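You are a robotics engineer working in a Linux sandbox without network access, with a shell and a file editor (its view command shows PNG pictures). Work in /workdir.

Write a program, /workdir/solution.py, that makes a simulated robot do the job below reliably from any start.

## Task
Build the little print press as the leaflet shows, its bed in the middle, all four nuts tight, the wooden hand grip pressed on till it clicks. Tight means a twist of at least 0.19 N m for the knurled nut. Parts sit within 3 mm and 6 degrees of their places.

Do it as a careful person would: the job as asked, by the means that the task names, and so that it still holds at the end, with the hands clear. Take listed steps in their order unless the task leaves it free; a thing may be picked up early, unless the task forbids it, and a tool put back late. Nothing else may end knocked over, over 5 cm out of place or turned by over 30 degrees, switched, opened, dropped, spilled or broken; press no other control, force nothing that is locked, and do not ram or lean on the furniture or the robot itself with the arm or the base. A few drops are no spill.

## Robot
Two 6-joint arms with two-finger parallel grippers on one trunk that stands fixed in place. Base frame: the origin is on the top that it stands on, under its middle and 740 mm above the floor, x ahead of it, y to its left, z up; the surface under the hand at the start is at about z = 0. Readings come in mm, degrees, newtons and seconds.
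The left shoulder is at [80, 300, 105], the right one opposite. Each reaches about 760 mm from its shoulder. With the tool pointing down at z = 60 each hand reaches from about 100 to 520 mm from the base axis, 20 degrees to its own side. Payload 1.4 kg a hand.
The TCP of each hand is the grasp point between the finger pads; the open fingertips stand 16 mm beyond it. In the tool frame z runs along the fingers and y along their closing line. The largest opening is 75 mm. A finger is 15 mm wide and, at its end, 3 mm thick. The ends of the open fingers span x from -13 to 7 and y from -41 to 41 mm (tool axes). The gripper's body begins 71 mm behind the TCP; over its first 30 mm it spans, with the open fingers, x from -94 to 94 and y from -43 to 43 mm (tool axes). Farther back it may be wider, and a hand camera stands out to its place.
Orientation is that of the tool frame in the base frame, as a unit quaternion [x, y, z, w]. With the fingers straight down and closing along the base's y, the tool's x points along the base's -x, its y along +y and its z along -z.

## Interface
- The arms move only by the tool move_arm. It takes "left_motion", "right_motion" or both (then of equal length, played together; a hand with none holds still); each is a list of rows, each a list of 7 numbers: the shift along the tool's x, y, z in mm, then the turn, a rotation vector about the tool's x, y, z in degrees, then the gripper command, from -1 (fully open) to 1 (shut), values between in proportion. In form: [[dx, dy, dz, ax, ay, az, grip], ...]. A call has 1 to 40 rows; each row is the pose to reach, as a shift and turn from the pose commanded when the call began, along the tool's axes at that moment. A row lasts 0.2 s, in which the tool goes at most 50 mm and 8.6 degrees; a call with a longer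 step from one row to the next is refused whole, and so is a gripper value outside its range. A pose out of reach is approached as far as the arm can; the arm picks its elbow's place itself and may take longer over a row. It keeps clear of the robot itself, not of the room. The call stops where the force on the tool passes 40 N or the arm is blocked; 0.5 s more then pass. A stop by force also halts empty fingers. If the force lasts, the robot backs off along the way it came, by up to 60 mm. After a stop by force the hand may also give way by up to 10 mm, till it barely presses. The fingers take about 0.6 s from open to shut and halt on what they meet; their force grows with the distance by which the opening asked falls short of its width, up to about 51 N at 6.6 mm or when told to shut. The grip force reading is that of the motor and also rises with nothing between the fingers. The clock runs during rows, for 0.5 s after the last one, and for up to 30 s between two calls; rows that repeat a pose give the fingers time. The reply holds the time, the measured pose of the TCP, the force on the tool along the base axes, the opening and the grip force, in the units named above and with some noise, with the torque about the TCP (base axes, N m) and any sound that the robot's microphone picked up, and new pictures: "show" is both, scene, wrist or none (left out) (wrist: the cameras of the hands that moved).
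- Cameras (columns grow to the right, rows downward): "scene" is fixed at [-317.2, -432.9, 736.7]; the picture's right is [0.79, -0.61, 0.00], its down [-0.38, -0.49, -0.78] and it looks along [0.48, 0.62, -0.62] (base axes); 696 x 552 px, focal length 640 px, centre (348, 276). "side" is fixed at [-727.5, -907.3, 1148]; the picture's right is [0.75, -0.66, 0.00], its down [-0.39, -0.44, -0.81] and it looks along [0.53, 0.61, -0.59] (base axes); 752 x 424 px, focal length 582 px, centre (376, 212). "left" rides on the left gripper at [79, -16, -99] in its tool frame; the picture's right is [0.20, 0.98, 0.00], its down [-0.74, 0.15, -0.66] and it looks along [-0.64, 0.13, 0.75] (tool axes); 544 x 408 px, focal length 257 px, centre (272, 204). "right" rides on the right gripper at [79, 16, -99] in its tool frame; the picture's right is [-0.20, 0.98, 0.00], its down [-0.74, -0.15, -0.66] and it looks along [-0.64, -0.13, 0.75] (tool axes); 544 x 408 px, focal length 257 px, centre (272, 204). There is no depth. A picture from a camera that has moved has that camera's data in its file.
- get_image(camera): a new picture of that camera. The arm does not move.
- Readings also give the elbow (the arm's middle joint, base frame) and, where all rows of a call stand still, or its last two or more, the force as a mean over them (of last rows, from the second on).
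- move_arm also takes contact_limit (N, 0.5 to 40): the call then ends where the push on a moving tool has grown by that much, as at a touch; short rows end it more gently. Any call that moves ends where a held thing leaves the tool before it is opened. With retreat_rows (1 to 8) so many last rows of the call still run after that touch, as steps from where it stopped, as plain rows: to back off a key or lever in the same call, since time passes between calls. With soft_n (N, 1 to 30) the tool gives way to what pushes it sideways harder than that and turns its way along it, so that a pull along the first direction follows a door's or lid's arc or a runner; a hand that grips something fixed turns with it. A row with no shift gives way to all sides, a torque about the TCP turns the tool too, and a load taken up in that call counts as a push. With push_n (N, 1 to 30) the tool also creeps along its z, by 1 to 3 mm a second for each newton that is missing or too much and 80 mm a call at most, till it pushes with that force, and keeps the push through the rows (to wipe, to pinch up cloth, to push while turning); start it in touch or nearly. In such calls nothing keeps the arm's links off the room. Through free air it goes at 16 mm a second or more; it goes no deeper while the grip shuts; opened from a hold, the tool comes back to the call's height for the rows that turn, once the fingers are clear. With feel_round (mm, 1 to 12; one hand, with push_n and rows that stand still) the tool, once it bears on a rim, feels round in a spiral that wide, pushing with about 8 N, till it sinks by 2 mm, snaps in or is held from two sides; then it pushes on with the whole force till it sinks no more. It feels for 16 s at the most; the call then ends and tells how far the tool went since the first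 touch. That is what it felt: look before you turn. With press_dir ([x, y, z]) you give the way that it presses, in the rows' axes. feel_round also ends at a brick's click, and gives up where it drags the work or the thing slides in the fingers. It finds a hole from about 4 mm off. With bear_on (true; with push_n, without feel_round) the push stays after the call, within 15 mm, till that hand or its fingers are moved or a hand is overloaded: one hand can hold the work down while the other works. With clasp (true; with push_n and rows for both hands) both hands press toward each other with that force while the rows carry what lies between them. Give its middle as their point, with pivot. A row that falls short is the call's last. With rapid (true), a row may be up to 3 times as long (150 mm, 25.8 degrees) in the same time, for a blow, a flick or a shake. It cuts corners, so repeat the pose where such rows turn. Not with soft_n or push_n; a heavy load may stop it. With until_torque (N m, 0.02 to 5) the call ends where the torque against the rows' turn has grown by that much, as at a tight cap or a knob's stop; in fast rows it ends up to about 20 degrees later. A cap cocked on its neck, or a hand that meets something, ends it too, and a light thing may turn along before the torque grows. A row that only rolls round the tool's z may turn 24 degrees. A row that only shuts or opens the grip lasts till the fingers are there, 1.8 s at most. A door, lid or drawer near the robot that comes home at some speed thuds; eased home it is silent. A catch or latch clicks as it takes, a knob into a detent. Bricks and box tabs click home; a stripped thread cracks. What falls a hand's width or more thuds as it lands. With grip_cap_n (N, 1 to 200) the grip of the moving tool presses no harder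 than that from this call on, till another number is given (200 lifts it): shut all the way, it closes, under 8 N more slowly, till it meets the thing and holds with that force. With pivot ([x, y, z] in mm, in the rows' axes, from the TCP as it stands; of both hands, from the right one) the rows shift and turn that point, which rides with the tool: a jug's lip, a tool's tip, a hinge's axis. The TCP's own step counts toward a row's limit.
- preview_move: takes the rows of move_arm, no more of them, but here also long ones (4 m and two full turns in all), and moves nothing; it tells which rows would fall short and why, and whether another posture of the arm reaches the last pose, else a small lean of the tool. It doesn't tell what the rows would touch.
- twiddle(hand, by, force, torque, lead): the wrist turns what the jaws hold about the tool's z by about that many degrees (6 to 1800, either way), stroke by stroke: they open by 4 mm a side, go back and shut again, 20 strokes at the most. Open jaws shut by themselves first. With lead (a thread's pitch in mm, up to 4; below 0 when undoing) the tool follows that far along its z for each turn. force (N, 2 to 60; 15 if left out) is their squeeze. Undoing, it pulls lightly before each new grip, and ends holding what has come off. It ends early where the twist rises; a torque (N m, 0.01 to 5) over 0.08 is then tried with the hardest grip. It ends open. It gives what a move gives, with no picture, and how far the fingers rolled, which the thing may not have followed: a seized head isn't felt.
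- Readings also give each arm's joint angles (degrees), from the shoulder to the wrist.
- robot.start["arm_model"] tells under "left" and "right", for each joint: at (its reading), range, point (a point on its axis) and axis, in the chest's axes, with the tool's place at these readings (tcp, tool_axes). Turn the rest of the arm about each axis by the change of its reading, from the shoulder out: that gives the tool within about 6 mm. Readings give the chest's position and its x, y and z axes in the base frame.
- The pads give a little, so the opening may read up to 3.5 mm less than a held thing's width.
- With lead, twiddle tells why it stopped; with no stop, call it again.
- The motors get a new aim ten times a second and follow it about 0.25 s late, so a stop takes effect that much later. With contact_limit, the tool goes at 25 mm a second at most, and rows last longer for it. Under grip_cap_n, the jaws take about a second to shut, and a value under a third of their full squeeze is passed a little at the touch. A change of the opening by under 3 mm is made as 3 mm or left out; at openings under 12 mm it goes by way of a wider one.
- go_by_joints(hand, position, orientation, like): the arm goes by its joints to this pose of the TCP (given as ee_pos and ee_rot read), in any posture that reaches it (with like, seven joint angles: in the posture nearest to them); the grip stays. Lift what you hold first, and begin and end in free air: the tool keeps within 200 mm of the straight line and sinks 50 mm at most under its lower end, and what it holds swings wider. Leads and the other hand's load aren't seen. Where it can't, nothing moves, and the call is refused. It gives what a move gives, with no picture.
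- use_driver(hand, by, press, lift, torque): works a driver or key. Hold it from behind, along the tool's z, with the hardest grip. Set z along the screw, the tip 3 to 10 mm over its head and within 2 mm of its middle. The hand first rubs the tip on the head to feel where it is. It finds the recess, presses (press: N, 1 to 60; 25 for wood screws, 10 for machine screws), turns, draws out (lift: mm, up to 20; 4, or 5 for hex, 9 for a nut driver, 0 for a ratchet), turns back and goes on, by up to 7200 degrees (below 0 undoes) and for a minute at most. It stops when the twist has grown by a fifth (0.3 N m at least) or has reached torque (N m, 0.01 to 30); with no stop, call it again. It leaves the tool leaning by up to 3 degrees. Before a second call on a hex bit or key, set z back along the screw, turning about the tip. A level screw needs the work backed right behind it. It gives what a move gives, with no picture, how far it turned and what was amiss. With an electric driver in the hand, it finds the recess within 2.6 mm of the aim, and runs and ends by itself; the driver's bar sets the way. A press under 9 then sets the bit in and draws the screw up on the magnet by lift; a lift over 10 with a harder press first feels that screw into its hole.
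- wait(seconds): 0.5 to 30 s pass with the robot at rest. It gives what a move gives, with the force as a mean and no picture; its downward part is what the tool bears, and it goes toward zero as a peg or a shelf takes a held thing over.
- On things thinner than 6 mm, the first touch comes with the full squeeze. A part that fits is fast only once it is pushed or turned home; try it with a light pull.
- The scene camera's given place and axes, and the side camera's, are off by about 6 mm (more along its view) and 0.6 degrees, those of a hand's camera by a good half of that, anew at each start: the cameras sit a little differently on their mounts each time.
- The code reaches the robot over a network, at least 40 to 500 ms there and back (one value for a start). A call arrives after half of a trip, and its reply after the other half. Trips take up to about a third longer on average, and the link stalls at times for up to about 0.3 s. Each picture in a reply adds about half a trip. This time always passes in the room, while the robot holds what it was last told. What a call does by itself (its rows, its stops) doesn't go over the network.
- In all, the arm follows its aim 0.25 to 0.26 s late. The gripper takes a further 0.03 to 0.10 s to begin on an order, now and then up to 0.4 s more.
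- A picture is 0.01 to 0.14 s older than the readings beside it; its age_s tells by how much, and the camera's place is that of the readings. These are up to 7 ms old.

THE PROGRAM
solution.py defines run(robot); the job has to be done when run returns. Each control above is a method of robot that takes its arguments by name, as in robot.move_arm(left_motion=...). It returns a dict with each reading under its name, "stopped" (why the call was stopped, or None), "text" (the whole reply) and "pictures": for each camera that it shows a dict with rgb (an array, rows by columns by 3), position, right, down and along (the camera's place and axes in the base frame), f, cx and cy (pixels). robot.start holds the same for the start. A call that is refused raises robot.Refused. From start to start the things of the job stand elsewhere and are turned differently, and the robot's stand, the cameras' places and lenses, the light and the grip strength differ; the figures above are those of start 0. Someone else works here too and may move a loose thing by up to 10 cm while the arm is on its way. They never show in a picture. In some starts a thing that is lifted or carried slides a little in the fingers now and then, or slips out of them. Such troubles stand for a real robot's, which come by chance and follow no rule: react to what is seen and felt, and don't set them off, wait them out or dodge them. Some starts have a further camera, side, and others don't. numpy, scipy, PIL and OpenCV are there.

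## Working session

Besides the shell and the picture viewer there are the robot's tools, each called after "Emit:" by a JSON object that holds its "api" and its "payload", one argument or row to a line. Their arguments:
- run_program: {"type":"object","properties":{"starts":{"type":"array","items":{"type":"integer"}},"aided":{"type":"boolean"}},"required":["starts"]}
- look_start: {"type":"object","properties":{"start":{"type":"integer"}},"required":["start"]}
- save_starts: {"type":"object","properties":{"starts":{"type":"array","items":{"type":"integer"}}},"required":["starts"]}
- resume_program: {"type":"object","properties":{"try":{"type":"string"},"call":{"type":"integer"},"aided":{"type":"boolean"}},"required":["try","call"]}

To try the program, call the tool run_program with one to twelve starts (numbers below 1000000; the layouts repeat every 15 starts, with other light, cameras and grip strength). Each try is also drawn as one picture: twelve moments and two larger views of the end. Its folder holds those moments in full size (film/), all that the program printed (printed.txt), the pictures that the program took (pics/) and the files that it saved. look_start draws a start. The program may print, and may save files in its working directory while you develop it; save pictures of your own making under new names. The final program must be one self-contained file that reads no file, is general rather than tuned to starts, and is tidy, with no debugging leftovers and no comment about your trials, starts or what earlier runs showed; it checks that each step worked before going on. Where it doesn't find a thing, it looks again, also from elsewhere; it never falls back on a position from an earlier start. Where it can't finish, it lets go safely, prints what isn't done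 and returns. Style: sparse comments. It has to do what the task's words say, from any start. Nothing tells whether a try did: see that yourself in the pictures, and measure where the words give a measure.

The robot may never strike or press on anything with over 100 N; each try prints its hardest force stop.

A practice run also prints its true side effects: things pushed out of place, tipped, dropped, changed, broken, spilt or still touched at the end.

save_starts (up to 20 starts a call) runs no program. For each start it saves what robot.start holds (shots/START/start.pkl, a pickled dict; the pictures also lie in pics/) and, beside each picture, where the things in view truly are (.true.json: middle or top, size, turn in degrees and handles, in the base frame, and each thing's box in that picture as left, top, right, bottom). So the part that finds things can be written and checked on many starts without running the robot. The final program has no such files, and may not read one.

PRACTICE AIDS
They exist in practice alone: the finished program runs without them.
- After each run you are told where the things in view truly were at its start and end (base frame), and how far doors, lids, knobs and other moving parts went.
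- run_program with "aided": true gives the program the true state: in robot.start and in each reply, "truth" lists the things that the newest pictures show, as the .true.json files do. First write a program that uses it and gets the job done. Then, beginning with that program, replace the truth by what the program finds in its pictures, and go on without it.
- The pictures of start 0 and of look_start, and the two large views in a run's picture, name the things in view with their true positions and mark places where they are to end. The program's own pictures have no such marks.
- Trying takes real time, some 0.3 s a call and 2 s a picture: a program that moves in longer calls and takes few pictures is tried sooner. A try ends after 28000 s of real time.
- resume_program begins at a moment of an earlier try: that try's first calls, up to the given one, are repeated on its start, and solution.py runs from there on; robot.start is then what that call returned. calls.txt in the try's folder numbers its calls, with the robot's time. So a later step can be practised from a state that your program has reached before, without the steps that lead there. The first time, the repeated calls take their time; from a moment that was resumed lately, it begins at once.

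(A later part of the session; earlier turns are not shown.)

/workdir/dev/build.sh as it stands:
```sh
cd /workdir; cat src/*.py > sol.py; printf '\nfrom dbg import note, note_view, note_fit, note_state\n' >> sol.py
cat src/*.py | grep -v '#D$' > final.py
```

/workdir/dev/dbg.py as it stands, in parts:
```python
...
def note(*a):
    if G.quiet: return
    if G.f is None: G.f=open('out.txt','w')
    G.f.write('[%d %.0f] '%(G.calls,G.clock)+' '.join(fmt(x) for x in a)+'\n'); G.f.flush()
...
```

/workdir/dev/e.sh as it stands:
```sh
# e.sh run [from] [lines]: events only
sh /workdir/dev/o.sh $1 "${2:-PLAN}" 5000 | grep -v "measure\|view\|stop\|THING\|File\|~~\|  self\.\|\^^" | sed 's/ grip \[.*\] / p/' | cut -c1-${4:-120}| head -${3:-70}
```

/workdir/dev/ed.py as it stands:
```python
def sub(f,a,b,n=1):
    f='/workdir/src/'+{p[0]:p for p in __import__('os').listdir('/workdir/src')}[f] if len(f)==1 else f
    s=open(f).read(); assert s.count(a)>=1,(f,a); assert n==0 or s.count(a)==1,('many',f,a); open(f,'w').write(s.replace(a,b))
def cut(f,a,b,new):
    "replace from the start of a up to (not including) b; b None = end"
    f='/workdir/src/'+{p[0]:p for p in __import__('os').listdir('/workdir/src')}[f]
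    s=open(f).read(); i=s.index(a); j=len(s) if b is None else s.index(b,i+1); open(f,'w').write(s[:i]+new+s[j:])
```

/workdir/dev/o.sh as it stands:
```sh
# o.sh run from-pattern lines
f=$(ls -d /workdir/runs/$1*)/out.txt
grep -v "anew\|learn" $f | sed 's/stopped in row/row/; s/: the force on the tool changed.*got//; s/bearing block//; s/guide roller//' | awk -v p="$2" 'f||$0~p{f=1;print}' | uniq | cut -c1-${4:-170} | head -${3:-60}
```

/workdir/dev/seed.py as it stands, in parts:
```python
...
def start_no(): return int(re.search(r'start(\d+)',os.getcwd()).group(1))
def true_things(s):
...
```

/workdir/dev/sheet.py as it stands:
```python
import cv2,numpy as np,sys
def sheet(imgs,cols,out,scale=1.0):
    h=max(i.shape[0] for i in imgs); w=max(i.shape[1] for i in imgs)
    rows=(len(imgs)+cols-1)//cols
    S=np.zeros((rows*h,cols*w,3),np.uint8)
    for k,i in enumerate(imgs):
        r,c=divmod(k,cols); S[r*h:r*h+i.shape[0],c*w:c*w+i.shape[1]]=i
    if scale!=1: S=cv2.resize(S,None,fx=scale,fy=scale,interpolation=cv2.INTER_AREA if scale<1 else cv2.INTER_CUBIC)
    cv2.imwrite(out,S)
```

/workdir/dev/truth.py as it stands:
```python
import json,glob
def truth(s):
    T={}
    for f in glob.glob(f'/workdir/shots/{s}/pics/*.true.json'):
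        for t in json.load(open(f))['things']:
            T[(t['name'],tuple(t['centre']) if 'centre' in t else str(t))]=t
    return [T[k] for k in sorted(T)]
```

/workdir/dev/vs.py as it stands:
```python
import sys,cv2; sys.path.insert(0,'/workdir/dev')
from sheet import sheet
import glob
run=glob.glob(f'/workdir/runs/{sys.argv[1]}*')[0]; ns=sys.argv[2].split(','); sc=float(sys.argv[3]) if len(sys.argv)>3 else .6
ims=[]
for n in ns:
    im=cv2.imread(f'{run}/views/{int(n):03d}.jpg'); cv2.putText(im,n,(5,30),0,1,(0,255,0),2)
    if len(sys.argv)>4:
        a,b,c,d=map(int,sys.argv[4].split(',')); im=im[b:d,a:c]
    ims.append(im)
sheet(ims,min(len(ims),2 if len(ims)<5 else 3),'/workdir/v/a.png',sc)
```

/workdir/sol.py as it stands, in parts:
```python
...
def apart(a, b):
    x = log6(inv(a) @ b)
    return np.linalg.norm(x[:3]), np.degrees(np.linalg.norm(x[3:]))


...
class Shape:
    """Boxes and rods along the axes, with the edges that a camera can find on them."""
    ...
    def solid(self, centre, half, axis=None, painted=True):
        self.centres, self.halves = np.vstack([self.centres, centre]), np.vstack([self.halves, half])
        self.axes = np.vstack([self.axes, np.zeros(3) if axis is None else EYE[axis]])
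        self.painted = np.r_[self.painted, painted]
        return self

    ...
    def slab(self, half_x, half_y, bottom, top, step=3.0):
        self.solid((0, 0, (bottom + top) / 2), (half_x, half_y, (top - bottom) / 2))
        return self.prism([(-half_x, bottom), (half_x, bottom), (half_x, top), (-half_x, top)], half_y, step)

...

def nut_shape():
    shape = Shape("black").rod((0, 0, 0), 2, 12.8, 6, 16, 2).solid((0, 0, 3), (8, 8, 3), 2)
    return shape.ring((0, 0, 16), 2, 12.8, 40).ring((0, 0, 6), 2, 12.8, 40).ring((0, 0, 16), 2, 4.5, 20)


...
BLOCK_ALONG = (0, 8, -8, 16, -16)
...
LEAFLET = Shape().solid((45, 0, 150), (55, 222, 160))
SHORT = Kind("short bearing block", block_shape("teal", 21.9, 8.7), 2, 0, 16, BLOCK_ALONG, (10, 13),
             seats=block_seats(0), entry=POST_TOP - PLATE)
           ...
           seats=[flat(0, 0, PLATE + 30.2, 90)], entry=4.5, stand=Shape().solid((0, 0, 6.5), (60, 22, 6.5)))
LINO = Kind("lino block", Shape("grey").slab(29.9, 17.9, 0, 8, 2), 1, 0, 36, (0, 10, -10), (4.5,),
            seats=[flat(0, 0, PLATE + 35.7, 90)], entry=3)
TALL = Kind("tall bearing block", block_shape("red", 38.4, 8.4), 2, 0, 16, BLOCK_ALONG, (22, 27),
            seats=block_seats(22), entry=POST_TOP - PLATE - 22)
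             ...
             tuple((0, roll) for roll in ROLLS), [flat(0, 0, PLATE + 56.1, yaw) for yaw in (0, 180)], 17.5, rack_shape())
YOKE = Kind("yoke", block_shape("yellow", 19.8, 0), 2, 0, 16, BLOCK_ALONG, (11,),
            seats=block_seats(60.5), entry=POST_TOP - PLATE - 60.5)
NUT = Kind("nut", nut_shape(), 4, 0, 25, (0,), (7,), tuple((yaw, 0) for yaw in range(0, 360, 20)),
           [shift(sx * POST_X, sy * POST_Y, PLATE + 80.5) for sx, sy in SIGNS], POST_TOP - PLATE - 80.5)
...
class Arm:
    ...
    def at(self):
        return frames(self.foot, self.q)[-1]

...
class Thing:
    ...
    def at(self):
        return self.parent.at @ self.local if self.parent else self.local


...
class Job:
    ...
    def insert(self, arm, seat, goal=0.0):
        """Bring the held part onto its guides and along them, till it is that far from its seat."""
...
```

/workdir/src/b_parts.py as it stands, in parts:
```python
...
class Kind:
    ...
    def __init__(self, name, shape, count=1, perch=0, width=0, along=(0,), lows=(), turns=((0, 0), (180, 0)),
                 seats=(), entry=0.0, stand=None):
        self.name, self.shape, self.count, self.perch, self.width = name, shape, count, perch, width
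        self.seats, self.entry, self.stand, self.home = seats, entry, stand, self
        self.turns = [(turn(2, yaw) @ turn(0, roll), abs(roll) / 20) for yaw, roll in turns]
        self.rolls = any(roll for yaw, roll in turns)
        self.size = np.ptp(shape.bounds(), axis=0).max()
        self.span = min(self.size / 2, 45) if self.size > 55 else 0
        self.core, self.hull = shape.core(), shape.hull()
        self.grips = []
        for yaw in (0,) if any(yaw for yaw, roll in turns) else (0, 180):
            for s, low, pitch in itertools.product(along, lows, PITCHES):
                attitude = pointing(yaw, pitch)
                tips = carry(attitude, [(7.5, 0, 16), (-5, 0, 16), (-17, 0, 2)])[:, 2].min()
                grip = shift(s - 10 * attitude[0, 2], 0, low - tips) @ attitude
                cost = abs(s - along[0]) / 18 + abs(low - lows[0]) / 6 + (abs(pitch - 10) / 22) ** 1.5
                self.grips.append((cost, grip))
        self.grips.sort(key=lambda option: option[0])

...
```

View /workdir/v/a.png

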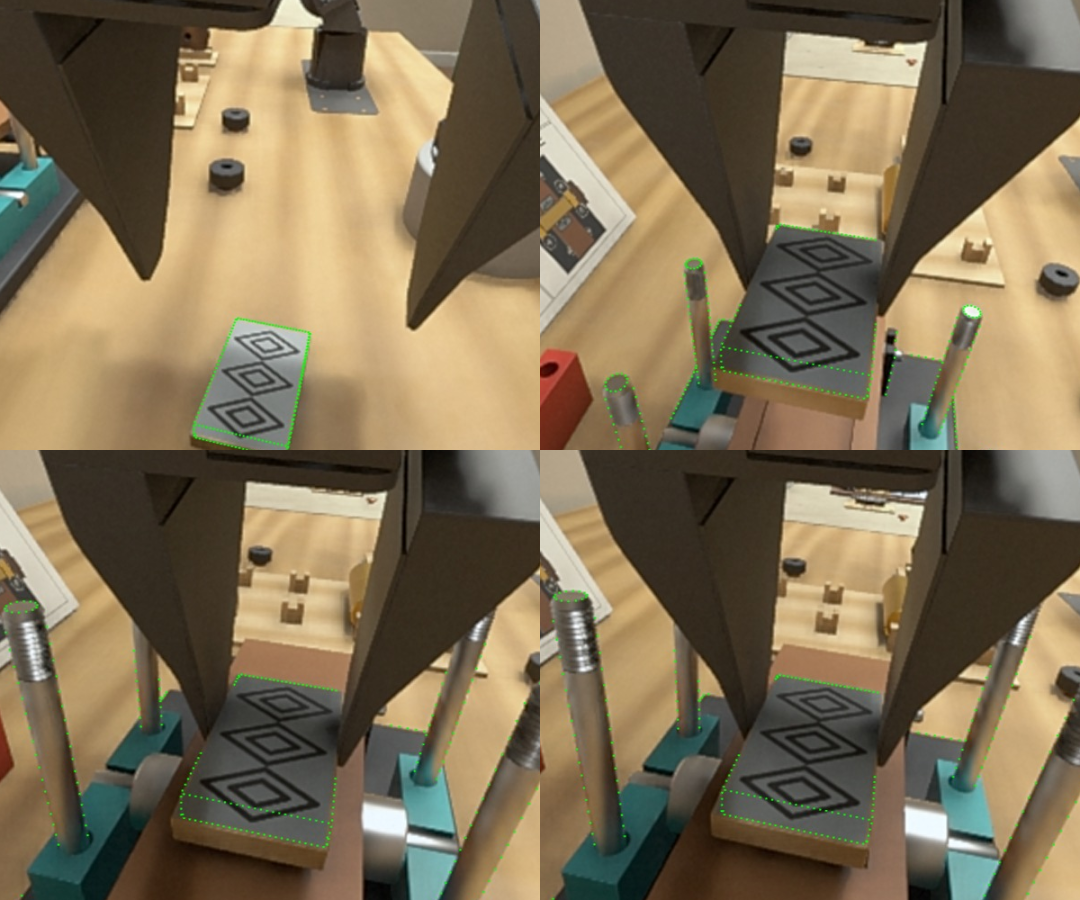

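```bash
cd /workdir; python - <<'E'
import sys; sys.path.insert(0,'dev')
from ed import *
sub('b','''def nut_shape():''','''def lino_shape():
    shape = Shape("grey").slab(29.9, 17.9, 0, 8, 2)
    shape.painted[0] = False
    return shape.solid((0, 0, 7.6), (29.95, 17.95, 0.45))


def nut_shape():''')
sub('b','''Shape("grey").slab(29.9, 17.9, 0, 8, 2), 1, 0, 36''','''lino_shape(), 1, 0, 36''')
sub('b','PLATE + 35.7','PLATE + 35.2')
sub('b','BLOCK_ALONG, (10, 13)','BLOCK_ALONG, (6, 10, 13)')
sub('b','BLOCK_ALONG, (22, 27)','BLOCK_ALONG, (16, 22, 27)')
sub('b','16, BLOCK_ALONG, (11,)','16, BLOCK_ALONG + (22, -22), (4, 7.5, 11)')
E
sh dev/build.sh; python -c "
import sys; sys.path[:0]=['dev']
import sol; print(len(sol.LINO.core))"; OMP_NUM_THREADS=1 timeout 500 python dev/fake.py 0 3 4
```

```text
400
0 18s shorL 3.9/8 | shorL>T 0.1/15 | shorR 3.4/40 | whitL 0.1/15 | whitL 2.4/22 | steeL 0.5/15 | bedL 4.8/-20 | linoL 3.8/0 | tallL 1.5/8 | tallL>T 0.0/8 | tallR 1.6/40 | brasL 0.4/8 | yokeL 2.8/8 | yokeL 6.6/8 | nutL 0.0/8 | nutL 0.0/8 | nutR 0.9/30 | nutR 1.7/40 | handR 3.6/-10
3 11s shorL 2.6/15 | shorL 3.2/40 | whitR 0.1/15 | whitR 2.7/22 | steeR 0.7/22 | bedL 4.9/-20 | linoL 2.5/15 | tallL 0.1/15 | tallL 0.9/30 | brasR 1.1/22 | yokeL 1.9/15 | yokeL 4.0/15 | nutL 0.1/15 | nutR 0.1/15 | nutR 0.2/15 | nutR 0.4/22 | handR 2.1/-10
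4 16s shorL 2.6/15 | shorR>T 0.9/30 | shorL 2.6/15 | whitL 1.5/15 | whitR 1.8/22 | steeL 0.4/22 | bedL 4.2/40 | linoL 2.4/8 | tallL 0.1/15 | tallL 0.1/15 | brasR 1.2/30 | yokeL 1.8/8 | yokeL 1.9/22 | nutL 0.0/8 | nutR 0.4/22 | nutL 0.9/-10 | nutR 1.5/30 | handR 5.6/40
```

```bash
cd /workdir; python - <<'E'
import sys; sys.path.insert(0,'dev')
from ed import *
sub('b','BLOCK_ALONG, (6, 10, 13)','BLOCK_ALONG, (10, 13)')
sub('b','abs(low - lows[0]) / 6','abs(low - lows[0]) / 7')
E
sh dev/build.sh
```

```text
(no output)
```

Emit:
{"api": "run_program", "payload": {
  "starts": [3,18]
}}

```text
start 3: the program ran to its end; ended at 538 s after 403 calls; force stops 0; side effects: pp idler1 is still touched; picture: runs/016_start3/film.png
truly, at the start (base frame, mm): press base middle [330.0, 34.0, 55.0], turned -3.0 degrees; short bearing block middle [178.0, 31.0, 11.0], turned -22.0 degrees; short bearing block middle [465.0, 311.0, 11.0], turned -144.0 degrees; tall bearing block middle [272.0, 474.0, 19.0], turned 133.0 degrees; tall bearing block middle [455.0, 40.0, 19.0], turned -180.0 degrees; yoke middle [172.0, 271.0, 10.0], turned 127.0 degrees; yoke middle [169.0, 438.0, 10.0], turned 156.0 degrees; plain steel roller middle [225.0, -215.0, 22.0], turned 90.0 degrees; brass drive roller middle [285.0, -225.0, 22.0], turned 90.0 degrees; white guide roller middle [361.0, -203.0, 11.0], turned 42.0 degrees; white guide roller middle [390.0, -215.0, 21.0], turned 90.0 degrees; press bed middle [370.0, 310.0, 17.0], turned 0.0 degrees; lino block middle [143.0, 128.0, 4.0], turned 167.0 degrees; knurled nut middle [443.0, -386.0, 8.0], turned 100.0 degrees; knurled nut middle [387.0, -328.0, 8.0], turned -69.0 degrees; knurled nut middle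 [168.0, -147.0, 8.0], turned 129.0 degrees
truly, at the end (base frame, mm): press base middle [330.0, 34.0, 55.0], turned -3.0 degrees; short bearing block middle [279.0, 37.0, 25.0], turned -3.0 degrees; short bearing block middle [382.0, 31.0, 25.0], turned 177.0 degrees; tall bearing block middle [272.0, 474.0, 19.0], turned 133.0 degrees; tall bearing block middle [455.0, 40.0, 19.0], turned -180.0 degrees; yoke middle [172.0, 271.0, 10.0], turned 127.0 degrees; yoke middle [169.0, 438.0, 10.0], turned 156.0 degrees; plain steel roller middle [225.0, -215.0, 22.0], turned 90.0 degrees; brass drive roller middle [285.0, -225.0, 22.0], turned 90.0 degrees; white guide roller middle [326.0, -31.0, 38.0], turned -97.0 degrees; white guide roller middle [336.0, 99.0, 54.0], turned 88.0 degrees; press bed middle [370.0, 310.0, 17.0], turned 0.0 degrees; lino block middle [143.0, 128.0, 4.0], turned 167.0 degrees; knurled nut middle [443.0, -386.0, 8.0], turned 100.0 degrees; knurled nut middle [387.0, -328.0, 8.0], turned -69.0 degrees; knurled nut middle [168.0, -147.0, 8.0], turned 129.0 degrees
name} does not go onto its guides")
sol.Trouble: the white guide roller does not go onto its guides

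start 18: the program ran to its end; ended at 256 s after 142 calls; force stops 0; side effects: none; picture: runs/016_start18/film.png
truly, at the start (base frame, mm): press base middle [330.0, 34.0, 55.0], turned -3.0 degrees; short bearing block middle [178.0, 31.0, 11.0], turned -22.0 degrees; short bearing block middle [465.0, 311.0, 11.0], turned -144.0 degrees; tall bearing block middle [272.0, 474.0, 19.0], turned 133.0 degrees; tall bearing block middle [455.0, 40.0, 19.0], turned -180.0 degrees; yoke middle [172.0, 271.0, 10.0], turned 127.0 degrees; yoke middle [169.0, 438.0, 10.0], turned 156.0 degrees; plain steel roller middle [225.0, -215.0, 22.0], turned 90.0 degrees; brass drive roller middle [285.0, -225.0, 22.0], turned 90.0 degrees; white guide roller middle [361.0, -203.0, 11.0], turned 42.0 degrees; white guide roller middle [390.0, -215.0, 21.0], turned 90.0 degrees; press bed middle [370.0, 310.0, 17.0], turned 0.0 degrees; lino block middle [143.0, 128.0, 4.0], turned 167.0 degrees; knurled nut middle [443.0, -386.0, 8.0], turned 100.0 degrees; knurled nut middle [387.0, -328.0, 8.0], turned -69.0 degrees; knurled nut middle [168.0, -147.0, 8.0], turned 129.0 degrees
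truly, at the end (base frame, mm): press base middle [330.0, 34.0, 55.0], turned -3.0 degrees; short bearing block middle [278.0, 38.0, 25.0], turned -3.0 degrees; short bearing block middle [382.0, 31.0, 25.0], turned 177.0 degrees; tall bearing block middle [272.0, 474.0, 19.0], turned 133.0 degrees; tall bearing block middle [455.0, 40.0, 19.0], turned -180.0 degrees; yoke middle [172.0, 271.0, 10.0], turned 127.0 degrees; yoke middle [169.0, 438.0, 10.0], turned 156.0 degrees; plain steel roller middle [225.0, -215.0, 22.0], turned 90.0 degrees; brass drive roller middle [285.0, -225.0, 22.0], turned 90.0 degrees; white guide roller middle [327.0, -30.0, 39.0], turned 87.0 degrees; white guide roller middle [390.0, -215.0, 21.0], turned 90.0 degrees; press bed middle [370.0, 310.0, 17.0], turned 0.0 degrees; lino block middle [143.0, 128.0, 4.0], turned 167.0 degrees; knurled nut middle [443.0, -386.0, 8.0], turned 100.0 degrees; knurled nut middle [387.0, -328.0, 8.0], turned -69.0 degrees; knurled nut middle [168.0, -147.0, 8.0], turned 129.0 degrees
take the {kind.name} to its place")
sol.Trouble: no way to take the white guide roller to its place
```

```bash
cd /workdir; sh dev/o.sh 016_start3 "PLAN white" 200 190 | awk '/PLAN white/{n++} n>=2' | head -50; echo; sh dev/o.sh 016_start18 "PLAN white" 40 190; grep THING runs/016_start18/out.txt | cut -c1-100
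```

```text
[143 257] PLAN white  right cost 2.46 from [ 401.44 -202.02    6.24] to [333.18 103.76  38.43] grip [-3.75  0.   14.14] 22.00 True
[146 265] view 34 right tcp [ 401.56 -232.73   84.87] gap 74.80 q [  8.  14.   6.  66.  22. -82.]
[146 265]    measure white  q 0.80 c 0.91 s 1.00 [ 394.9 -210.6   12. ] yaw 91.1 far 189
[151 272] grip white  gap 10.80 off [0.48 1.46 0.3 ]
[155 282] view 35 right tcp [329.22  98.8  150.36] gap 10.80 q [ 55.  28. -26.  61. -10.  59.]
[155 282]    measure press base q 0.81 c 0.62 s 0.58 [333.3  41.5  -0.1] yaw 177.5 far 250
[155 282]    measure white  q 0.85 c 0.21 s 0.62 [328.9  99.4 143.8] yaw -2.0 far 131
[159 288] view 36 right tcp [332.63 103.6   67.95] gap 10.80 q [ 55.  30. -10.  44.  -9.  59.]
[159 288]    measure press base q 0.74 c 0.62 s 0.37 [331.4  41.2  -0.4] yaw 177.4 far 184
[159 288]    measure white  q 0.88 c 0.63 s 0.60 [332.4 104.1  62.7] yaw -2.7 far 129
[163 293]   stop right row 5 (right hand) [ 0.5 -0.4  2.3] []
[163 293] peck white  miss 0.55 dist 13.35 aim 9.50 [ 0.5 -0.4  2.3]
[166 295] view 37 right tcp [332.84 103.59  63.3 ] gap 10.80 q [55. 30. -9. 43. -9. 59.]
[166 295]    measure press base q 0.79 c 0.61 s 0.36 [331.1  40.2   0.2] yaw 177.5 far 180
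[166 295]    measure white  q 0.91 c 0.56 s 0.62 [332.6 105.1  57.9] yaw -2.4 far 129
[170 300] peck white  miss 0.32 dist 11.54 aim 9.50 [0.2 0.2 0.7]
[172 302]   stop right row 3 (right hand) [-1.  -0.9 -0.6] []
[174 303] view 38 right tcp [334.92 103.4   50.98] gap 10.80 q [ 55.  31.  -7.  40. -10.  60.]
[174 303]    measure press base q 0.81 c 0.70 s 0.33 [331.   40.   -1.2] yaw 177.5 far 171
[174 303]    measure white  q 0.95 c 0.82 s 0.40 [334.9 104.8  47.3] yaw -3.2 far 128
[174 303] down white  8.63 [1.52 2.65 9.23] [-1.1 -0.8 -1.1]
[177 306] view 39 right tcp [332.2  104.17  62.16] gap 10.80 q [55. 30. -9. 43. -9. 59.]
[177 306]    measure press base q 0.75 c 0.62 s 0.34 [331.1  40.9   0.3] yaw 177.6 far 179
[177 306]    measure white  q 0.91 c 0.57 s 0.62 [331.7 105.   56.8] yaw -2.2 far 128
[183 313] peck white  miss 0.48 dist 11.73 aim 9.50 [ 0.2 -0.8  0.8]
[188 317] view 40 right tcp [335.23 102.85  51.33] gap 10.80 q [ 55.  30.  -6.  39. -10.  59.]
[188 317]    measure press base q 0.81 c 0.71 s 0.33 [331.3  39.7  -1.5] yaw 177.5 far 170
[188 317]    measure white  q 1.00 c 0.84 s 0.38 [334.5 104.8  47.9] yaw -2.0 far 128
[188 317] down white  9.34 [0.99 2.82 9.11] [-2.4 -1.6  3. ]
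[191 320] view 41 right tcp [335.51 101.81  63.71] gap 10.80 q [55. 30. -8. 41. -9. 59.]
[191 320]    measure press base q 0.71 c 0.68 s 0.33 [331.6  40.3   0.5] yaw 177.5 far 177
[191 320]    measure white  q 0.87 c 0.55 s 0.62 [334.4 103.2  58.2] yaw -2.1 far 128
[195 325] peck white  miss 0.64 dist 10.95 aim 9.50 [0.9 0.4 0.5]
[196 326]   stop right row 1 (right hand) [-0.2 -0.6 -0.4] []
[197 327]   stop right row 2 (right hand) [0.  0.5 0.2] []
[199 328] view 42 right tcp [334.57 103.92  51.82] gap 10.80 q [ 55.  31.  -7.  40. -10.  60.]
[199 328]    measure press base q 0.81 c 0.69 s 0.33 [330.3  40.6  -0.9] yaw 177.5 far 171
[199 328]    measure white  q 1.00 c 0.81 s 0.41 [334.5 105.1  47.9] yaw -3.0 far 128
[199 328] down white  9.34 [0.73 3.13 9.06] [-1.5 -1.2  0.6]
[202 331] view 43 right tcp [334.79 103.17  62.21] gap 10.80 q [ 55.  30.  -9.  43. -10.  60.]
[202 331]    measure press base q 0.73 c 0.63 s 0.34 [331.8  40.4  -0. ] yaw 177.4 far 178
[202 331]    measure white  q 0.89 c 0.55 s 0.62 [333.3 104.5  57.3] yaw -3.0 far 128
[205 335] peck white  miss 0.50 dist 11.23 aim 9.50 [-0.4  0.   1.2]
[210 339] view 44 right tcp [335.24 103.96  51.86] gap 10.80 q [55. 31. -7. 40. -9. 59.]
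[210 339]    measure press base q 0.81 c 0.71 s 0.32 [330.9  40.4  -1.6] yaw 177.5 far 171
[210 339]    measure white  q 0.96 c 0.67 s 0.46 [334.6 105.4  48.6] yaw -2.1 far 128
[210 339] down white  10.33 [0.52 3.49 9.95] [-1.3 -1.6  4.9]
[213 342] view 45 right tcp [336.05 104.83  64.01] gap 10.80 q [55. 30. -9. 42. -9. 59.]
[213 342]    measure press base q 0.72 c 0.69 s 0.32 [331.   40.7   0.6] yaw 177.4 far 178
[213 342]    measure white  q 0.91 c 0.57 s 0.62 [335.1 106.1  58.7] yaw -2.3 far 127

[115 207] PLAN white  right cost 2.90 from [ 363.15 -197.91   10.89] to [326.25 -26.11  38.2 ] grip [-1.39  0.   13.39] 8.00 True
[119 220] view 29 right tcp [ 361.49 -187.27   93.3 ] gap 75.10 q [ 17.   9.  10.  71.  -8. 107.]
[119 220]    measure white  q 0.91 c 0.91 s 1.00 [ 361.  -198.7    9.4] yaw 89.5 far 196
[119 220]    measure brass roller q 0.80 c 0.59 s 0.78 [ 286.  -211.1   21. ] yaw -89.4 far 214
[119 220]    measure steel roller q 0.40 c 0.28 s 0.86 [ 395.7 -192.8   18.1] yaw 90.2 far 187
[119 220]    measure white  q 0.72 c 0.89 s 1.00 [ 391.6 -211.6   19.7] yaw 90.3 far 195
[123 227] grip white  gap 10.50 off [0.12 0.47 0.55]
[127 234] view 30 right tcp [324.97 -30.51 141.73] gap 10.50 q [38. 15. -6. 64.  6. 42.]
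[127 234]    measure press base q 0.87 c 0.73 s 0.51 [329.1  42.5   3.2] yaw 177.2 far 254
[127 234]    measure white  q 0.81 c 0.57 s 0.65 [328.9 -29.2 125.2] yaw -1.0 far 136
[131 240] view 31 right tcp [321.02 -28.64  75.31] gap 10.50 q [40. 11. 15. 43.  3. 45.]
[131 240]    measure press base q 0.86 c 0.62 s 0.48 [330.2  40.5   0.8] yaw 177.1 far 198
[131 240]    measure white  q 0.78 c 0.57 s 0.63 [325.3 -25.8  60.9] yaw -1.9 far 136
[133 243] peck white  miss 0.55 dist 9.95 aim 9.50 [ 0.6 -0.5  0.9]
[137 246] view 32 right tcp [319.96 -27.42  53.  ] gap 10.50 q [41. 12. 18. 38.  2. 45.]
[137 246]    measure press base q 0.82 c 0.66 s 0.45 [327.9  40.5  -0. ] yaw 177.3 far 180
[137 246]    measure white  q 0.74 c 0.99 s 0.28 [325.9 -24.4  38.5] yaw -2.1 far 137
[137 246] down white  1.00 [0.03 1.28 0.99] [ 0.2 -0.1  4.2]
[142 255] view 33 right tcp [320.98 -25.77 147.6 ] gap 74.80 q [41. 10. -1. 59.  2. 46.]
[142 255]    measure press base q 0.87 c 0.84 s 0.53 [329.9  40.3   2.2] yaw 177.2 far 255
[142 255]    measure white  q 0.71 c 1.00 s 0.57 [326.8 -25.4  38. ] yaw -2.9 far 212
[142 255] inspect white  True [0.89 0.05 0.28] [ 0.    0.12 -0.19]
[142 255] TROUBLE no way to take the white  to its place
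[142 255] Traceback (most recent call last):
  File "solution.py", line 8, in run
    else: exp.fresh(spy)
          ~~~~~~~~~^^^^^
  File "/workdir/dev/exp.py", line 6, in fresh
    seed.fill(job.scene); resumed(job)
                          ~~~~~~~^^^^^
  File "/workdir/dev/exp.py", line 8, in resumed
    job.build(PARTS[:8]); dbg.note_state(job)
    ~~~~~~~~~^^^^^^^^^^^
  File "/workdir/sol.py", line 1546, in build
    self.fit_one(kind)
    ~~~~~~~~~~~~^^^^^^
  File "/workdir/sol.py", line 1528, in fit_one
    raise Trouble(f"no way to take the {kind.name} to its place")
sol.Trouble: no way to take the white  to its place

[60 119] THING press base [328.3   40.9   -0.02] 177.65 True
[60 119] THING short bearing block [176.7   35.15   0.02] 68.68 True
[60 119] THING bed [361.74 316.51  12.88] 91.60 True
[60 119] THING lino block [139.86 132.57   0.  ] 78.19 True
[60 119] THING nut [164.  -40.2  -0. ] 0.01 True
[60 119] THING short bearing block [461.77 312.91   0.  ] 126.81 True
[60 119] THING steel roller [ 395.17 -196.1    17.58] 87.79 True
[60 119] THING tall bearing block [260.21 476.86  -0.01] 44.75 True
[60 119] THING white guide roller [ 394.42 -217.51   20.93] 89.94 True
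[60 119] THING white guide roller [ 363.15 -197.91   10.89] 89.34 True
[60 119] THING nut [ 165.04 -143.29    0.  ] -0.04 True
[60 119] THING brass roller [ 288.02 -212.12   22.25] -89.72 True
[60 119] THING tall bearing block [455.9   44.72  -0.  ] 91.10 True
[60 119] THING nut [ 386.73 -327.96   -0.  ] -0.00 True
[60 119] THING nut [ 443.7  -386.14   -0.  ] -0.01 True
[60 119] THING hand grip [ 241.18 -373.65   34.99] -90.63 True
[60 119] THING yoke [167.9  275.15  -0.01] 37.96 True
```

```bash
cd /workdir; grep -n "white\|brass\|steel" runs/016_start3/out.txt | grep -v "anew" | head -50 | cut -c1-150; python dev/vs.py 016_start3 34,38 0.6
```

```text
34:[9 15]    learn brass roller d [-0.    0.   -2.23] [-0.06  0.52  0.  ] strain 0.2
35:[9 15] found brass roller [157.53 424.56  21.95] 67.45 
61:[20 38]    learn white guide roller d [0.   0.   8.51] [-0.02 -1.44 -0.  ] strain 11.9
62:[20 38] found white guide roller [ 411.59 -201.07    6.68] 91.89 
64:[20 38]    learn white guide roller d [ 0.    0.   -2.03] [-0.01 -0.58 -0.  ] strain 0.3
65:[20 38] found white guide roller [ 369.8  -194.64    5.93] 91.09 
72:[23 43]    measure white guide roller q 0.80 c 0.74 s 1.00 [ 409.1 -202.9    2.4] yaw 91.3 far 369
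73:[23 43]    learn white guide roller d [-2.15  3.27 -3.6 ] [ 0.54  0.24 -0.63] strain 1.3
74:[23 43]    measure white guide roller q 0.80 c 0.80 s 1.00 [ 371.5 -195.4    4.9] yaw 91.2 far 347
75:[23 43]    learn white guide roller d [-0.78 -1.7  -1.06] [0.11 0.22 0.07] strain 0.4
96:[37 67]    measure white guide roller q 0.76 c 0.88 s 1.00 [ 400.6 -210.3    3.5] yaw 90.2 far 314
97:[37 67]    learn white guide roller d [-8.75 11.1  -2.52] [ 0.58 -0.07 -1.04] strain 15.9
136:[61 122] THING brass roller [157.53 424.56  21.95] 67.45 True
140:[61 122] THING white guide roller [ 406.7  -205.43    5.6 ] 91.26 True
141:[61 122] THING white guide roller [ 370.38 -195.44    5.95] 91.21 True
146:[61 122] SEEDED steel roller [ 224.56 -209.78   22.  ]
209:[113 208] PLAN white guide roller right cost 1.53 from [ 370.38 -195.44    5.95] to [326.24 -27.02  38.34] grip [-2.59  0.   13.9 ] 15.00 True
211:[117 220]    measure white guide roller q 0.91 c 0.94 s 1.00 [ 363.  -199.6    7. ] yaw 90.8 far 197
212:[117 220]    learn white guide roller d [-3.99  7.47  1.01] [ 0.15 -0.09 -0.39] strain 3.3
213:[117 220]    measure white guide roller q 0.68 c 0.84 s 1.00 [ 397.2 -199.7    6.6] yaw 91.6 far 200
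214:[117 220]    learn white guide roller d [6.2  9.2  0.61] [ 0.31 -0.05  0.31] strain 11.5
215:[124 229] grip white guide roller gap 10.50 off [-1.46 -2.45  0.03]
219:[128 237]    measure white guide roller q 0.77 c 0.29 s 0.68 [323.8 -28.4 134.3] yaw -2.5 far 134
220:[128 237]    learn white guide roller d [-1.17 -0.08  1.9 ] [-0.01 -0.26  0.01] strain 1.0
224:[132 243]    measure white guide roller q 0.76 c 0.64 s 0.67 [326.  -26.3  60.5] yaw -2.7 far 134
225:[132 243]    learn white guide roller d [-0.9   0.17  0.81] [0.02 0.37 0.01] strain 0.3
226:[134 246] peck white guide roller miss 0.59 dist 10.51 aim 9.50 [ 0.2 -0.3  0.3]
230:[138 250]    measure white guide roller q 0.95 c 0.60 s 0.29 [327.6 -26.1  38.9] yaw -2.7 far 134
231:[138 250]    learn white guide roller d [-0.37 -0.04  0.66] [-0.   -0.33 -0.04] strain 0.2
232:[138 250] down white guide roller 1.09 [0.06 0.37 1.45] [ 0.6 -0.1  1.9]
236:[143 257]    measure white guide roller q 0.81 c 1.00 s 0.53 [328.5 -26.5  36.9] yaw -2.7 far 208
237:[143 257]    learn white guide roller d [ 0.5  -0.51 -0.73] [ 0.01 -0.08 -0.43] strain 0.3
238:[143 257] inspect white guide roller True [ 0.17 -0.43 -0.11] [ 0.    0.04 -0.37]
239:[143 257] PLAN white guide roller right cost 2.46 from [ 401.44 -202.02    6.24] to [333.18 103.76  38.43] grip [-3.75  0.   14.14] 22.00 True
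241:[146 265]    measure white guide roller q 0.80 c 0.91 s 1.00 [ 394.9 -210.6   12. ] yaw 91.1 far 189
242:[146 265]    learn white guide roller d [-8.62  6.76  6.  ] [-0.58 -1.29 -0.22] strain 15.0
243:[151 272] grip white guide roller gap 10.80 off [0.48 1.46 0.3 ]
247:[155 282]    measure white guide roller q 0.85 c 0.21 s 0.62 [328.9  99.4 143.8] yaw -2.0 far 131
248:[155 282]    learn white guide roller d [-2.63 -0.29  7.6 ] [-0.03 -1.15  0.48] strain 16.1
252:[159 288]    measure white guide roller q 0.88 c 0.63 s 0.60 [332.4 104.1  62.7] yaw -2.7 far 129
253:[159 288]    learn white guide roller d [-2.5   0.27  1.9 ] [-0.    0.48 -0.27] strain 1.5
255:[163 293] peck white guide roller miss 0.55 dist 13.35 aim 9.50 [ 0.5 -0.4  2.3]
259:[166 295]    measure white guide roller q 0.91 c 0.56 s 0.62 [332.6 105.1  57.9] yaw -2.4 far 129
260:[166 295]    learn white guide roller d [-1.8   0.4   1.08] [-0.01  0.69  0.05] strain 1.3
261:[170 300] peck white guide roller miss 0.32 dist 11.54 aim 9.50 [0.2 0.2 0.7]
266:[174 303]    measure white guide roller q 0.95 c 0.82 s 0.40 [334.9 104.8  47.3] yaw -3.2 far 128
267:[174 303]    learn white guide roller d [-1.1   0.23  1.15] [-0.01 -0.6  -0.02] strain 0.6
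268:[174 303] down white guide roller 8.63 [1.52 2.65 9.23] [-1.1 -0.8 -1.1]
272:[177 306]    measure white guide roller q 0.91 c 0.57 s 0.62 [331.7 105.   56.8] yaw -2.2 far 128
273:[177 306]    learn white guide roller d [-1.13  0.22  0.32] [-0.    1.06  0.02] strain 0.5
```

View /workdir/v/a.png

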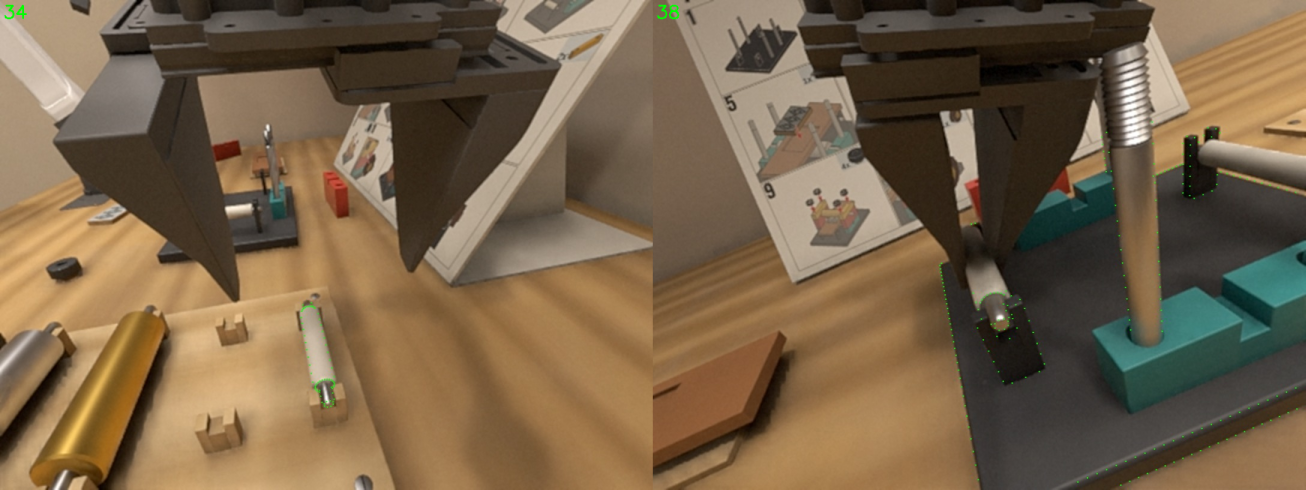

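```bash
cd /workdir; cat >> dev/seed.py <<'E'
def purge(sc):
    T=true_things(start_no())
    for t in list(sc.things):
        if t.kind is not NUT and not any(o.kind is t.kind and apart(t.at,o.at)[0]<35 and abs(t.at[2,3]-o.at[2,3])<4 for o in T):
            sc.things.remove(t); sc.stands.pop(t.kind,None); dbg.note('PURGED',t.kind.name,t.at[:3,3])
E
sed -i 's/    seed.fill(job.scene); resumed/    seed.purge(job.scene); seed.fill(job.scene); resumed/' dev/exp.py; cat dev/exp.py
```

```text
import dbg,seed
from sol import *
def fresh(spy):
    job=Job(spy); job.start()
    for t in job.scene.things: dbg.note('THING',t.kind.name,t.at[:3,3],heading(t.at),t.sure)
    seed.purge(job.scene); seed.fill(job.scene); resumed(job)
def resumed(job):
    job.build(PARTS[:8]); dbg.note_state(job)
```

Emit:
{"api": "run_program", "payload": {
  "starts": [3,18]
}}

```text
start 3: the program ran to its end; ended at 720 s after 431 calls; force stops 0; side effects: none; picture: runs/017_start3/film.png
truly, at the start (base frame, mm): press base middle [330.0, 34.0, 55.0], turned -3.0 degrees; short bearing block middle [178.0, 31.0, 11.0], turned -22.0 degrees; short bearing block middle [465.0, 311.0, 11.0], turned -144.0 degrees; tall bearing block middle [272.0, 474.0, 19.0], turned 133.0 degrees; tall bearing block middle [455.0, 40.0, 19.0], turned -180.0 degrees; yoke middle [172.0, 271.0, 10.0], turned 127.0 degrees; yoke middle [169.0, 438.0, 10.0], turned 156.0 degrees; plain steel roller middle [225.0, -215.0, 22.0], turned 90.0 degrees; brass drive roller middle [285.0, -225.0, 22.0], turned 90.0 degrees; white guide roller middle [361.0, -203.0, 11.0], turned 42.0 degrees; white guide roller middle [390.0, -215.0, 21.0], turned 90.0 degrees; press bed middle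 [370.0, 310.0, 17.0], turned 0.0 degrees; lino block middle [143.0, 128.0, 4.0], turned 167.0 degrees; knurled nut middle [443.0, -386.0, 8.0], turned 100.0 degrees; knurled nut middle [387.0, -328.0, 8.0], turned -69.0 degrees; knurled nut middle [168.0, -147.0, 8.0], turned 129.0 degrees
truly, at the end (base frame, mm): press base middle [330.0, 34.0, 55.0], turned -3.0 degrees; short bearing block middle [278.0, 37.0, 25.0], turned -3.0 degrees; short bearing block middle [383.0, 31.0, 25.0], turned 177.0 degrees; tall bearing block middle [278.0, 37.0, 55.0], turned -3.0 degrees; tall bearing block middle [383.0, 31.0, 55.0], turned 177.0 degrees; yoke middle [383.0, 32.0, 85.0], turned -3.0 degrees; yoke middle [278.0, 38.0, 85.0], turned -3.0 degrees; plain steel roller middle [331.0, 34.0, 31.0], turned -151.0 degrees; brass drive roller middle [321.0, 35.0, 70.0], turned -43.0 degrees; white guide roller middle [327.0, -31.0, 38.0], turned 87.0 degrees; press bed middle [330.0, 34.0, 48.0], turned 177.0 degrees; lino block middle [330.0, 34.0, 53.0], turned 177.0 degrees; knurled nut middle [443.0, -386.0, 8.0], turned 100.0 degrees; knurled nut middle [387.0, -328.0, 8.0], turned -69.0 degrees; knurled nut middle [168.0, -147.0, 8.0], turned 129.0 degrees; knurled nut middle [168.0, -43.0, 8.0], turned -147.0 degrees

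start 18: the program ran to its end; ended at 846 s after 553 calls; force stops 0; side effects: none; picture: runs/017_start18/film.png
truly, at the start (base frame, mm): press base middle [330.0, 34.0, 55.0], turned -3.0 degrees; short bearing block middle [178.0, 31.0, 11.0], turned -22.0 degrees; short bearing block middle [465.0, 311.0, 11.0], turned -144.0 degrees; tall bearing block middle [272.0, 474.0, 19.0], turned 133.0 degrees; tall bearing block middle [455.0, 40.0, 19.0], turned -180.0 degrees; yoke middle [172.0, 271.0, 10.0], turned 127.0 degrees; yoke middle [169.0, 438.0, 10.0], turned 156.0 degrees; plain steel roller middle [225.0, -215.0, 22.0], turned 90.0 degrees; brass drive roller middle [285.0, -225.0, 22.0], turned 90.0 degrees; white guide roller middle [361.0, -203.0, 11.0], turned 42.0 degrees; white guide roller middle [390.0, -215.0, 21.0], turned 90.0 degrees; press bed middle [370.0, 310.0, 17.0], turned 0.0 degrees; lino block middle [143.0, 128.0, 4.0], turned 167.0 degrees; knurled nut middle [443.0, -386.0, 8.0], turned 100.0 degrees; knurled nut middle [387.0, -328.0, 8.0], turned -69.0 degrees; knurled nut middle [168.0, -147.0, 8.0], turned 129.0 degrees
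truly, at the end (base frame, mm): press base middle [330.0, 34.0, 55.0], turned -3.0 degrees; short bearing block middle [278.0, 37.0, 25.0], turned -3.0 degrees; short bearing block middle [382.0, 31.0, 25.0], turned 177.0 degrees; tall bearing block middle [278.0, 37.0, 55.0], turned -3.0 degrees; tall bearing block middle [382.0, 31.0, 55.0], turned 177.0 degrees; yoke middle [382.0, 32.0, 85.0], turned 177.0 degrees; yoke middle [279.0, 38.0, 85.0], turned -3.0 degrees; plain steel roller middle [331.0, 34.0, 31.0], turned -146.0 degrees; brass drive roller middle [321.0, 34.0, 70.0], turned -163.0 degrees; white guide roller middle [334.0, 99.0, 38.0], turned 87.0 degrees; white guide roller middle [327.0, -31.0, 38.0], turned 87.0 degrees; press bed middle [330.0, 33.0, 48.0], turned -3.0 degrees; lino block middle [330.0, 33.0, 53.0], turned 177.0 degrees; knurled nut middle [443.0, -386.0, 8.0], turned 100.0 degrees; knurled nut middle [387.0, -328.0, 8.0], turned -69.0 degrees; knurled nut middle [168.0, -147.0, 8.0], turned 129.0 degrees
```

```bash
cd /workdir; sh dev/e.sh 017_start3 PLAN 100 110 | grep -v "^.*peck\|grip " | cut -c1-105; grep -c peck runs/017_start*/out.txt;  sh dev/e.sh 017_start18 PLAN 300 110 | awk '/PLAN|TROUBLE/{if(n)print "   pecks",n; n=0; print} /peck/{n++}' | cut -c1-80; ls runs/017_start3/states runs/017_start18/states
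```

```text
[61 123] PLAN short  right cost 1.97 from [174.07  34.85   0.02] to [274.54  39.08  14.17] p15.00 True
[84 160] down short  0.01 [0.1  0.92 0.42] [ 0.8  0.1 -0.1]
[89 169] inspect short  True [-0.55 -0.5  -0.13] [ 0.    0.01 -0.18]
[89 169] PLAN short  left cost 2.58 from [461.95 313.38  -0.01] to [377.66  36.55  13.35] p40.00 True
[125 220] down short  0.73 [0.14 0.42 0.87] [-0.1 -0.7  0.4]
[130 228] inspect short  True [-0.26  0.52 -0.27] [0.58 0.03 0.41]
[130 228] PLAN white  right cost 0.11 from [ 389.33 -211.87   20.83] to [323.99 -27.04  37.9 ] p15.00 Tru
[152 266] down white  2.40 [0.4  0.6  2.64] [ 0.2 -0.2  0.1]
[157 274] inspect white  True [ 0.99 -0.48  0.25] [ 0.    0.18 -0.05]
[157 274] PLAN white  right cost 2.57 from [ 359.88 -202.26   10.97] to [330.48 102.29  38.52] p22.00 Tru
[181 312] down white  2.67 [0.2  1.11 2.96] [ 0.8  0.2 -0.4]
[186 320] inspect white  True [0.67 0.38 0.25] [-0.    0.08  0.01]
[186 320] PLAN steel roller right cost 0.40 from [ 221.42 -212.48   22.  ] to [327.24  37.85  31.14] p22.
[207 356] down steel roller 0.61 [2.03 0.92 0.64] [-0.7  0.3 -0.9]
[212 364] inspect steel roller True [ 0.64 -0.5   0.63] [-0.   -0.21 -0.48]
[212 364] PLAN bed left cost 5.03 from [365.16 315.8   13.17] to [327.22  37.75  44.16] p-20.00 True
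[238 411] down bed 0.60 [0.3  0.48 0.78] [ 0.  -0.3 -0.1]
[243 418] inspect bed True [-0.27 -0.34  0.72] [ 0.71 -0.16 -0.12]
[243 418] PLAN lino block left cost 2.56 from [139.3  128.81  -0.02] to [327.64  37.28  49.04] p15.00 Tru
[269 459] down lino block 0.53 [0.27 0.74 1.19] [-0.7 -0.1  2.9]
[274 466] inspect lino block True [ 0.26 -0.59 -0.64] [ 0.01  0.05 -0.01]
[274 466] PLAN tall  left cost 0.11 from [268.42 476.52   0.  ] to [275.95  40.37  36.7 ] p15.00 True
[298 506] down tall  0.63 [0.51 0.39 0.87] [-0.6  0.8  0. ]
[303 514] inspect tall  True [-0.61 -0.36 -0.22] [0.09 0.17 0.18]
[303 514] PLAN tall  left cost 0.87 from [455.33  40.76  -0.  ] to [380.06  35.8   35.8 ] p30.00 True
[324 546] down tall  0.28 [1.17 0.64 0.43] [ 0.6 -0.2  1. ]
[329 553] inspect tall  True [0.34 0.76 0.15] [ 0.37  0.13 -0.19]
[329 553] PLAN brass roller right cost 0.93 from [ 282.45 -214.7    22.15] to [328.57  37.64  70.75] p22.
[354 594] down brass roller 1.20 [1.16 0.34 1.21] [-0.4 -1.4 -4.1]
[359 601] inspect brass roller True [-1.12  0.22  0.42] [ 0.   -0.66 -0.1 ]
[359 601] PLAN yoke left cost 2.38 from [163.89 439.01  -0.  ] to [276.35  39.71  75.4 ] p15.00 True
[381 639] down yoke 0.72 [0.3  0.23 1.55] [ 0.7 -1.7  1.6]
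[386 645] inspect yoke True [-0.23  0.04 -0.51] [ 0.6  -0.23  0.15]
[386 645] PLAN yoke left cost 0.81 from [168.15 271.6   -0.01] to [190.  90.   0.] p0.00 False
[403 683] PLAN yoke left cost 1.94 from [189.65  90.73   0.  ] to [380.81  34.99  74.46] p22.00 True
[426 713] down yoke 0.15 [0.33 0.66 0.19] [-0.7  0.5 -1. ]
[431 719] inspect yoke True [-0.29  0.33  0.17] [-0.25 -0.07  0.2 ]
runs/017_start18/out.txt:29
runs/017_start3/out.txt:13
[59 121] PLAN short  right cost 1.97 from [172.92  34.62   0.01] to [276.3   41.
   pecks 1
[88 170] PLAN short  left cost 2.58 from [462.71 312.69  -0.  ] to [378.62  38.2
   pecks 1
[121 221] PLAN white  right cost 0.11 from [ 393.12 -209.79   20.79] to [325.35 
   pecks 1
[151 269] PLAN white  right cost 2.70 from [ 359.69 -199.73   10.64] to [330.88 
   pecks 2
[182 318] PLAN steel roller right cost 0.44 from [ 226.   -212.34   22.3 ] to [3
   pecks 1
[209 362] PLAN bed left cost 5.06 from [362.7  315.18  13.  ] to [327.63  38.85 
   pecks 1
[236 408] PLAN lino block left cost 2.53 from [139.82 129.48  -0.02] to [328.19 
   pecks 16
[376 564] PLAN tall  left cost 0.11 from [266.15 474.37  -0.  ] to [276.74  41.9
   pecks 2
[410 616] PLAN tall  left cost 0.87 from [456.34  43.19  -0.03] to [381.07  37.5
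   pecks 1
[438 655] PLAN brass roller right cost 1.04 from [ 285.3  -212.3    22.13] to [3
   pecks 1
[468 703] PLAN yoke left cost 2.15 from [164.64 438.12  -0.  ] to [276.77  40.95
[479 724] TROUBLE the fingers missed the yoke
[479 724] PLAN yoke left cost 1.83 from [166.79 435.87  -0.  ] to [276.8   40.96
[482 727] PLAN yoke left cost 1.83 from [ 81.09 485.03   0.  ] to [276.83  40.95
   pecks 1
[507 770] PLAN yoke left cost 0.85 from [167.64 272.44  -0.  ] to [220. 120.   0
[525 802] PLAN yoke left cost 1.97 from [218.96 119.69   0.  ] to [381.76  36.42
runs/017_start18/states:
121.pkl
151.pkl
182.pkl
209.pkl
236.pkl
376.pkl
410.pkl
438.pkl
468.pkl
479.pkl
482.pkl
507.pkl
525.pkl
553.pkl
59.pkl
88.pkl

runs/017_start3/states:
130.pkl
157.pkl
186.pkl
212.pkl
243.pkl
274.pkl
303.pkl
329.pkl
359.pkl
386.pkl
403.pkl
431.pkl
61.pkl
89.pkl
```

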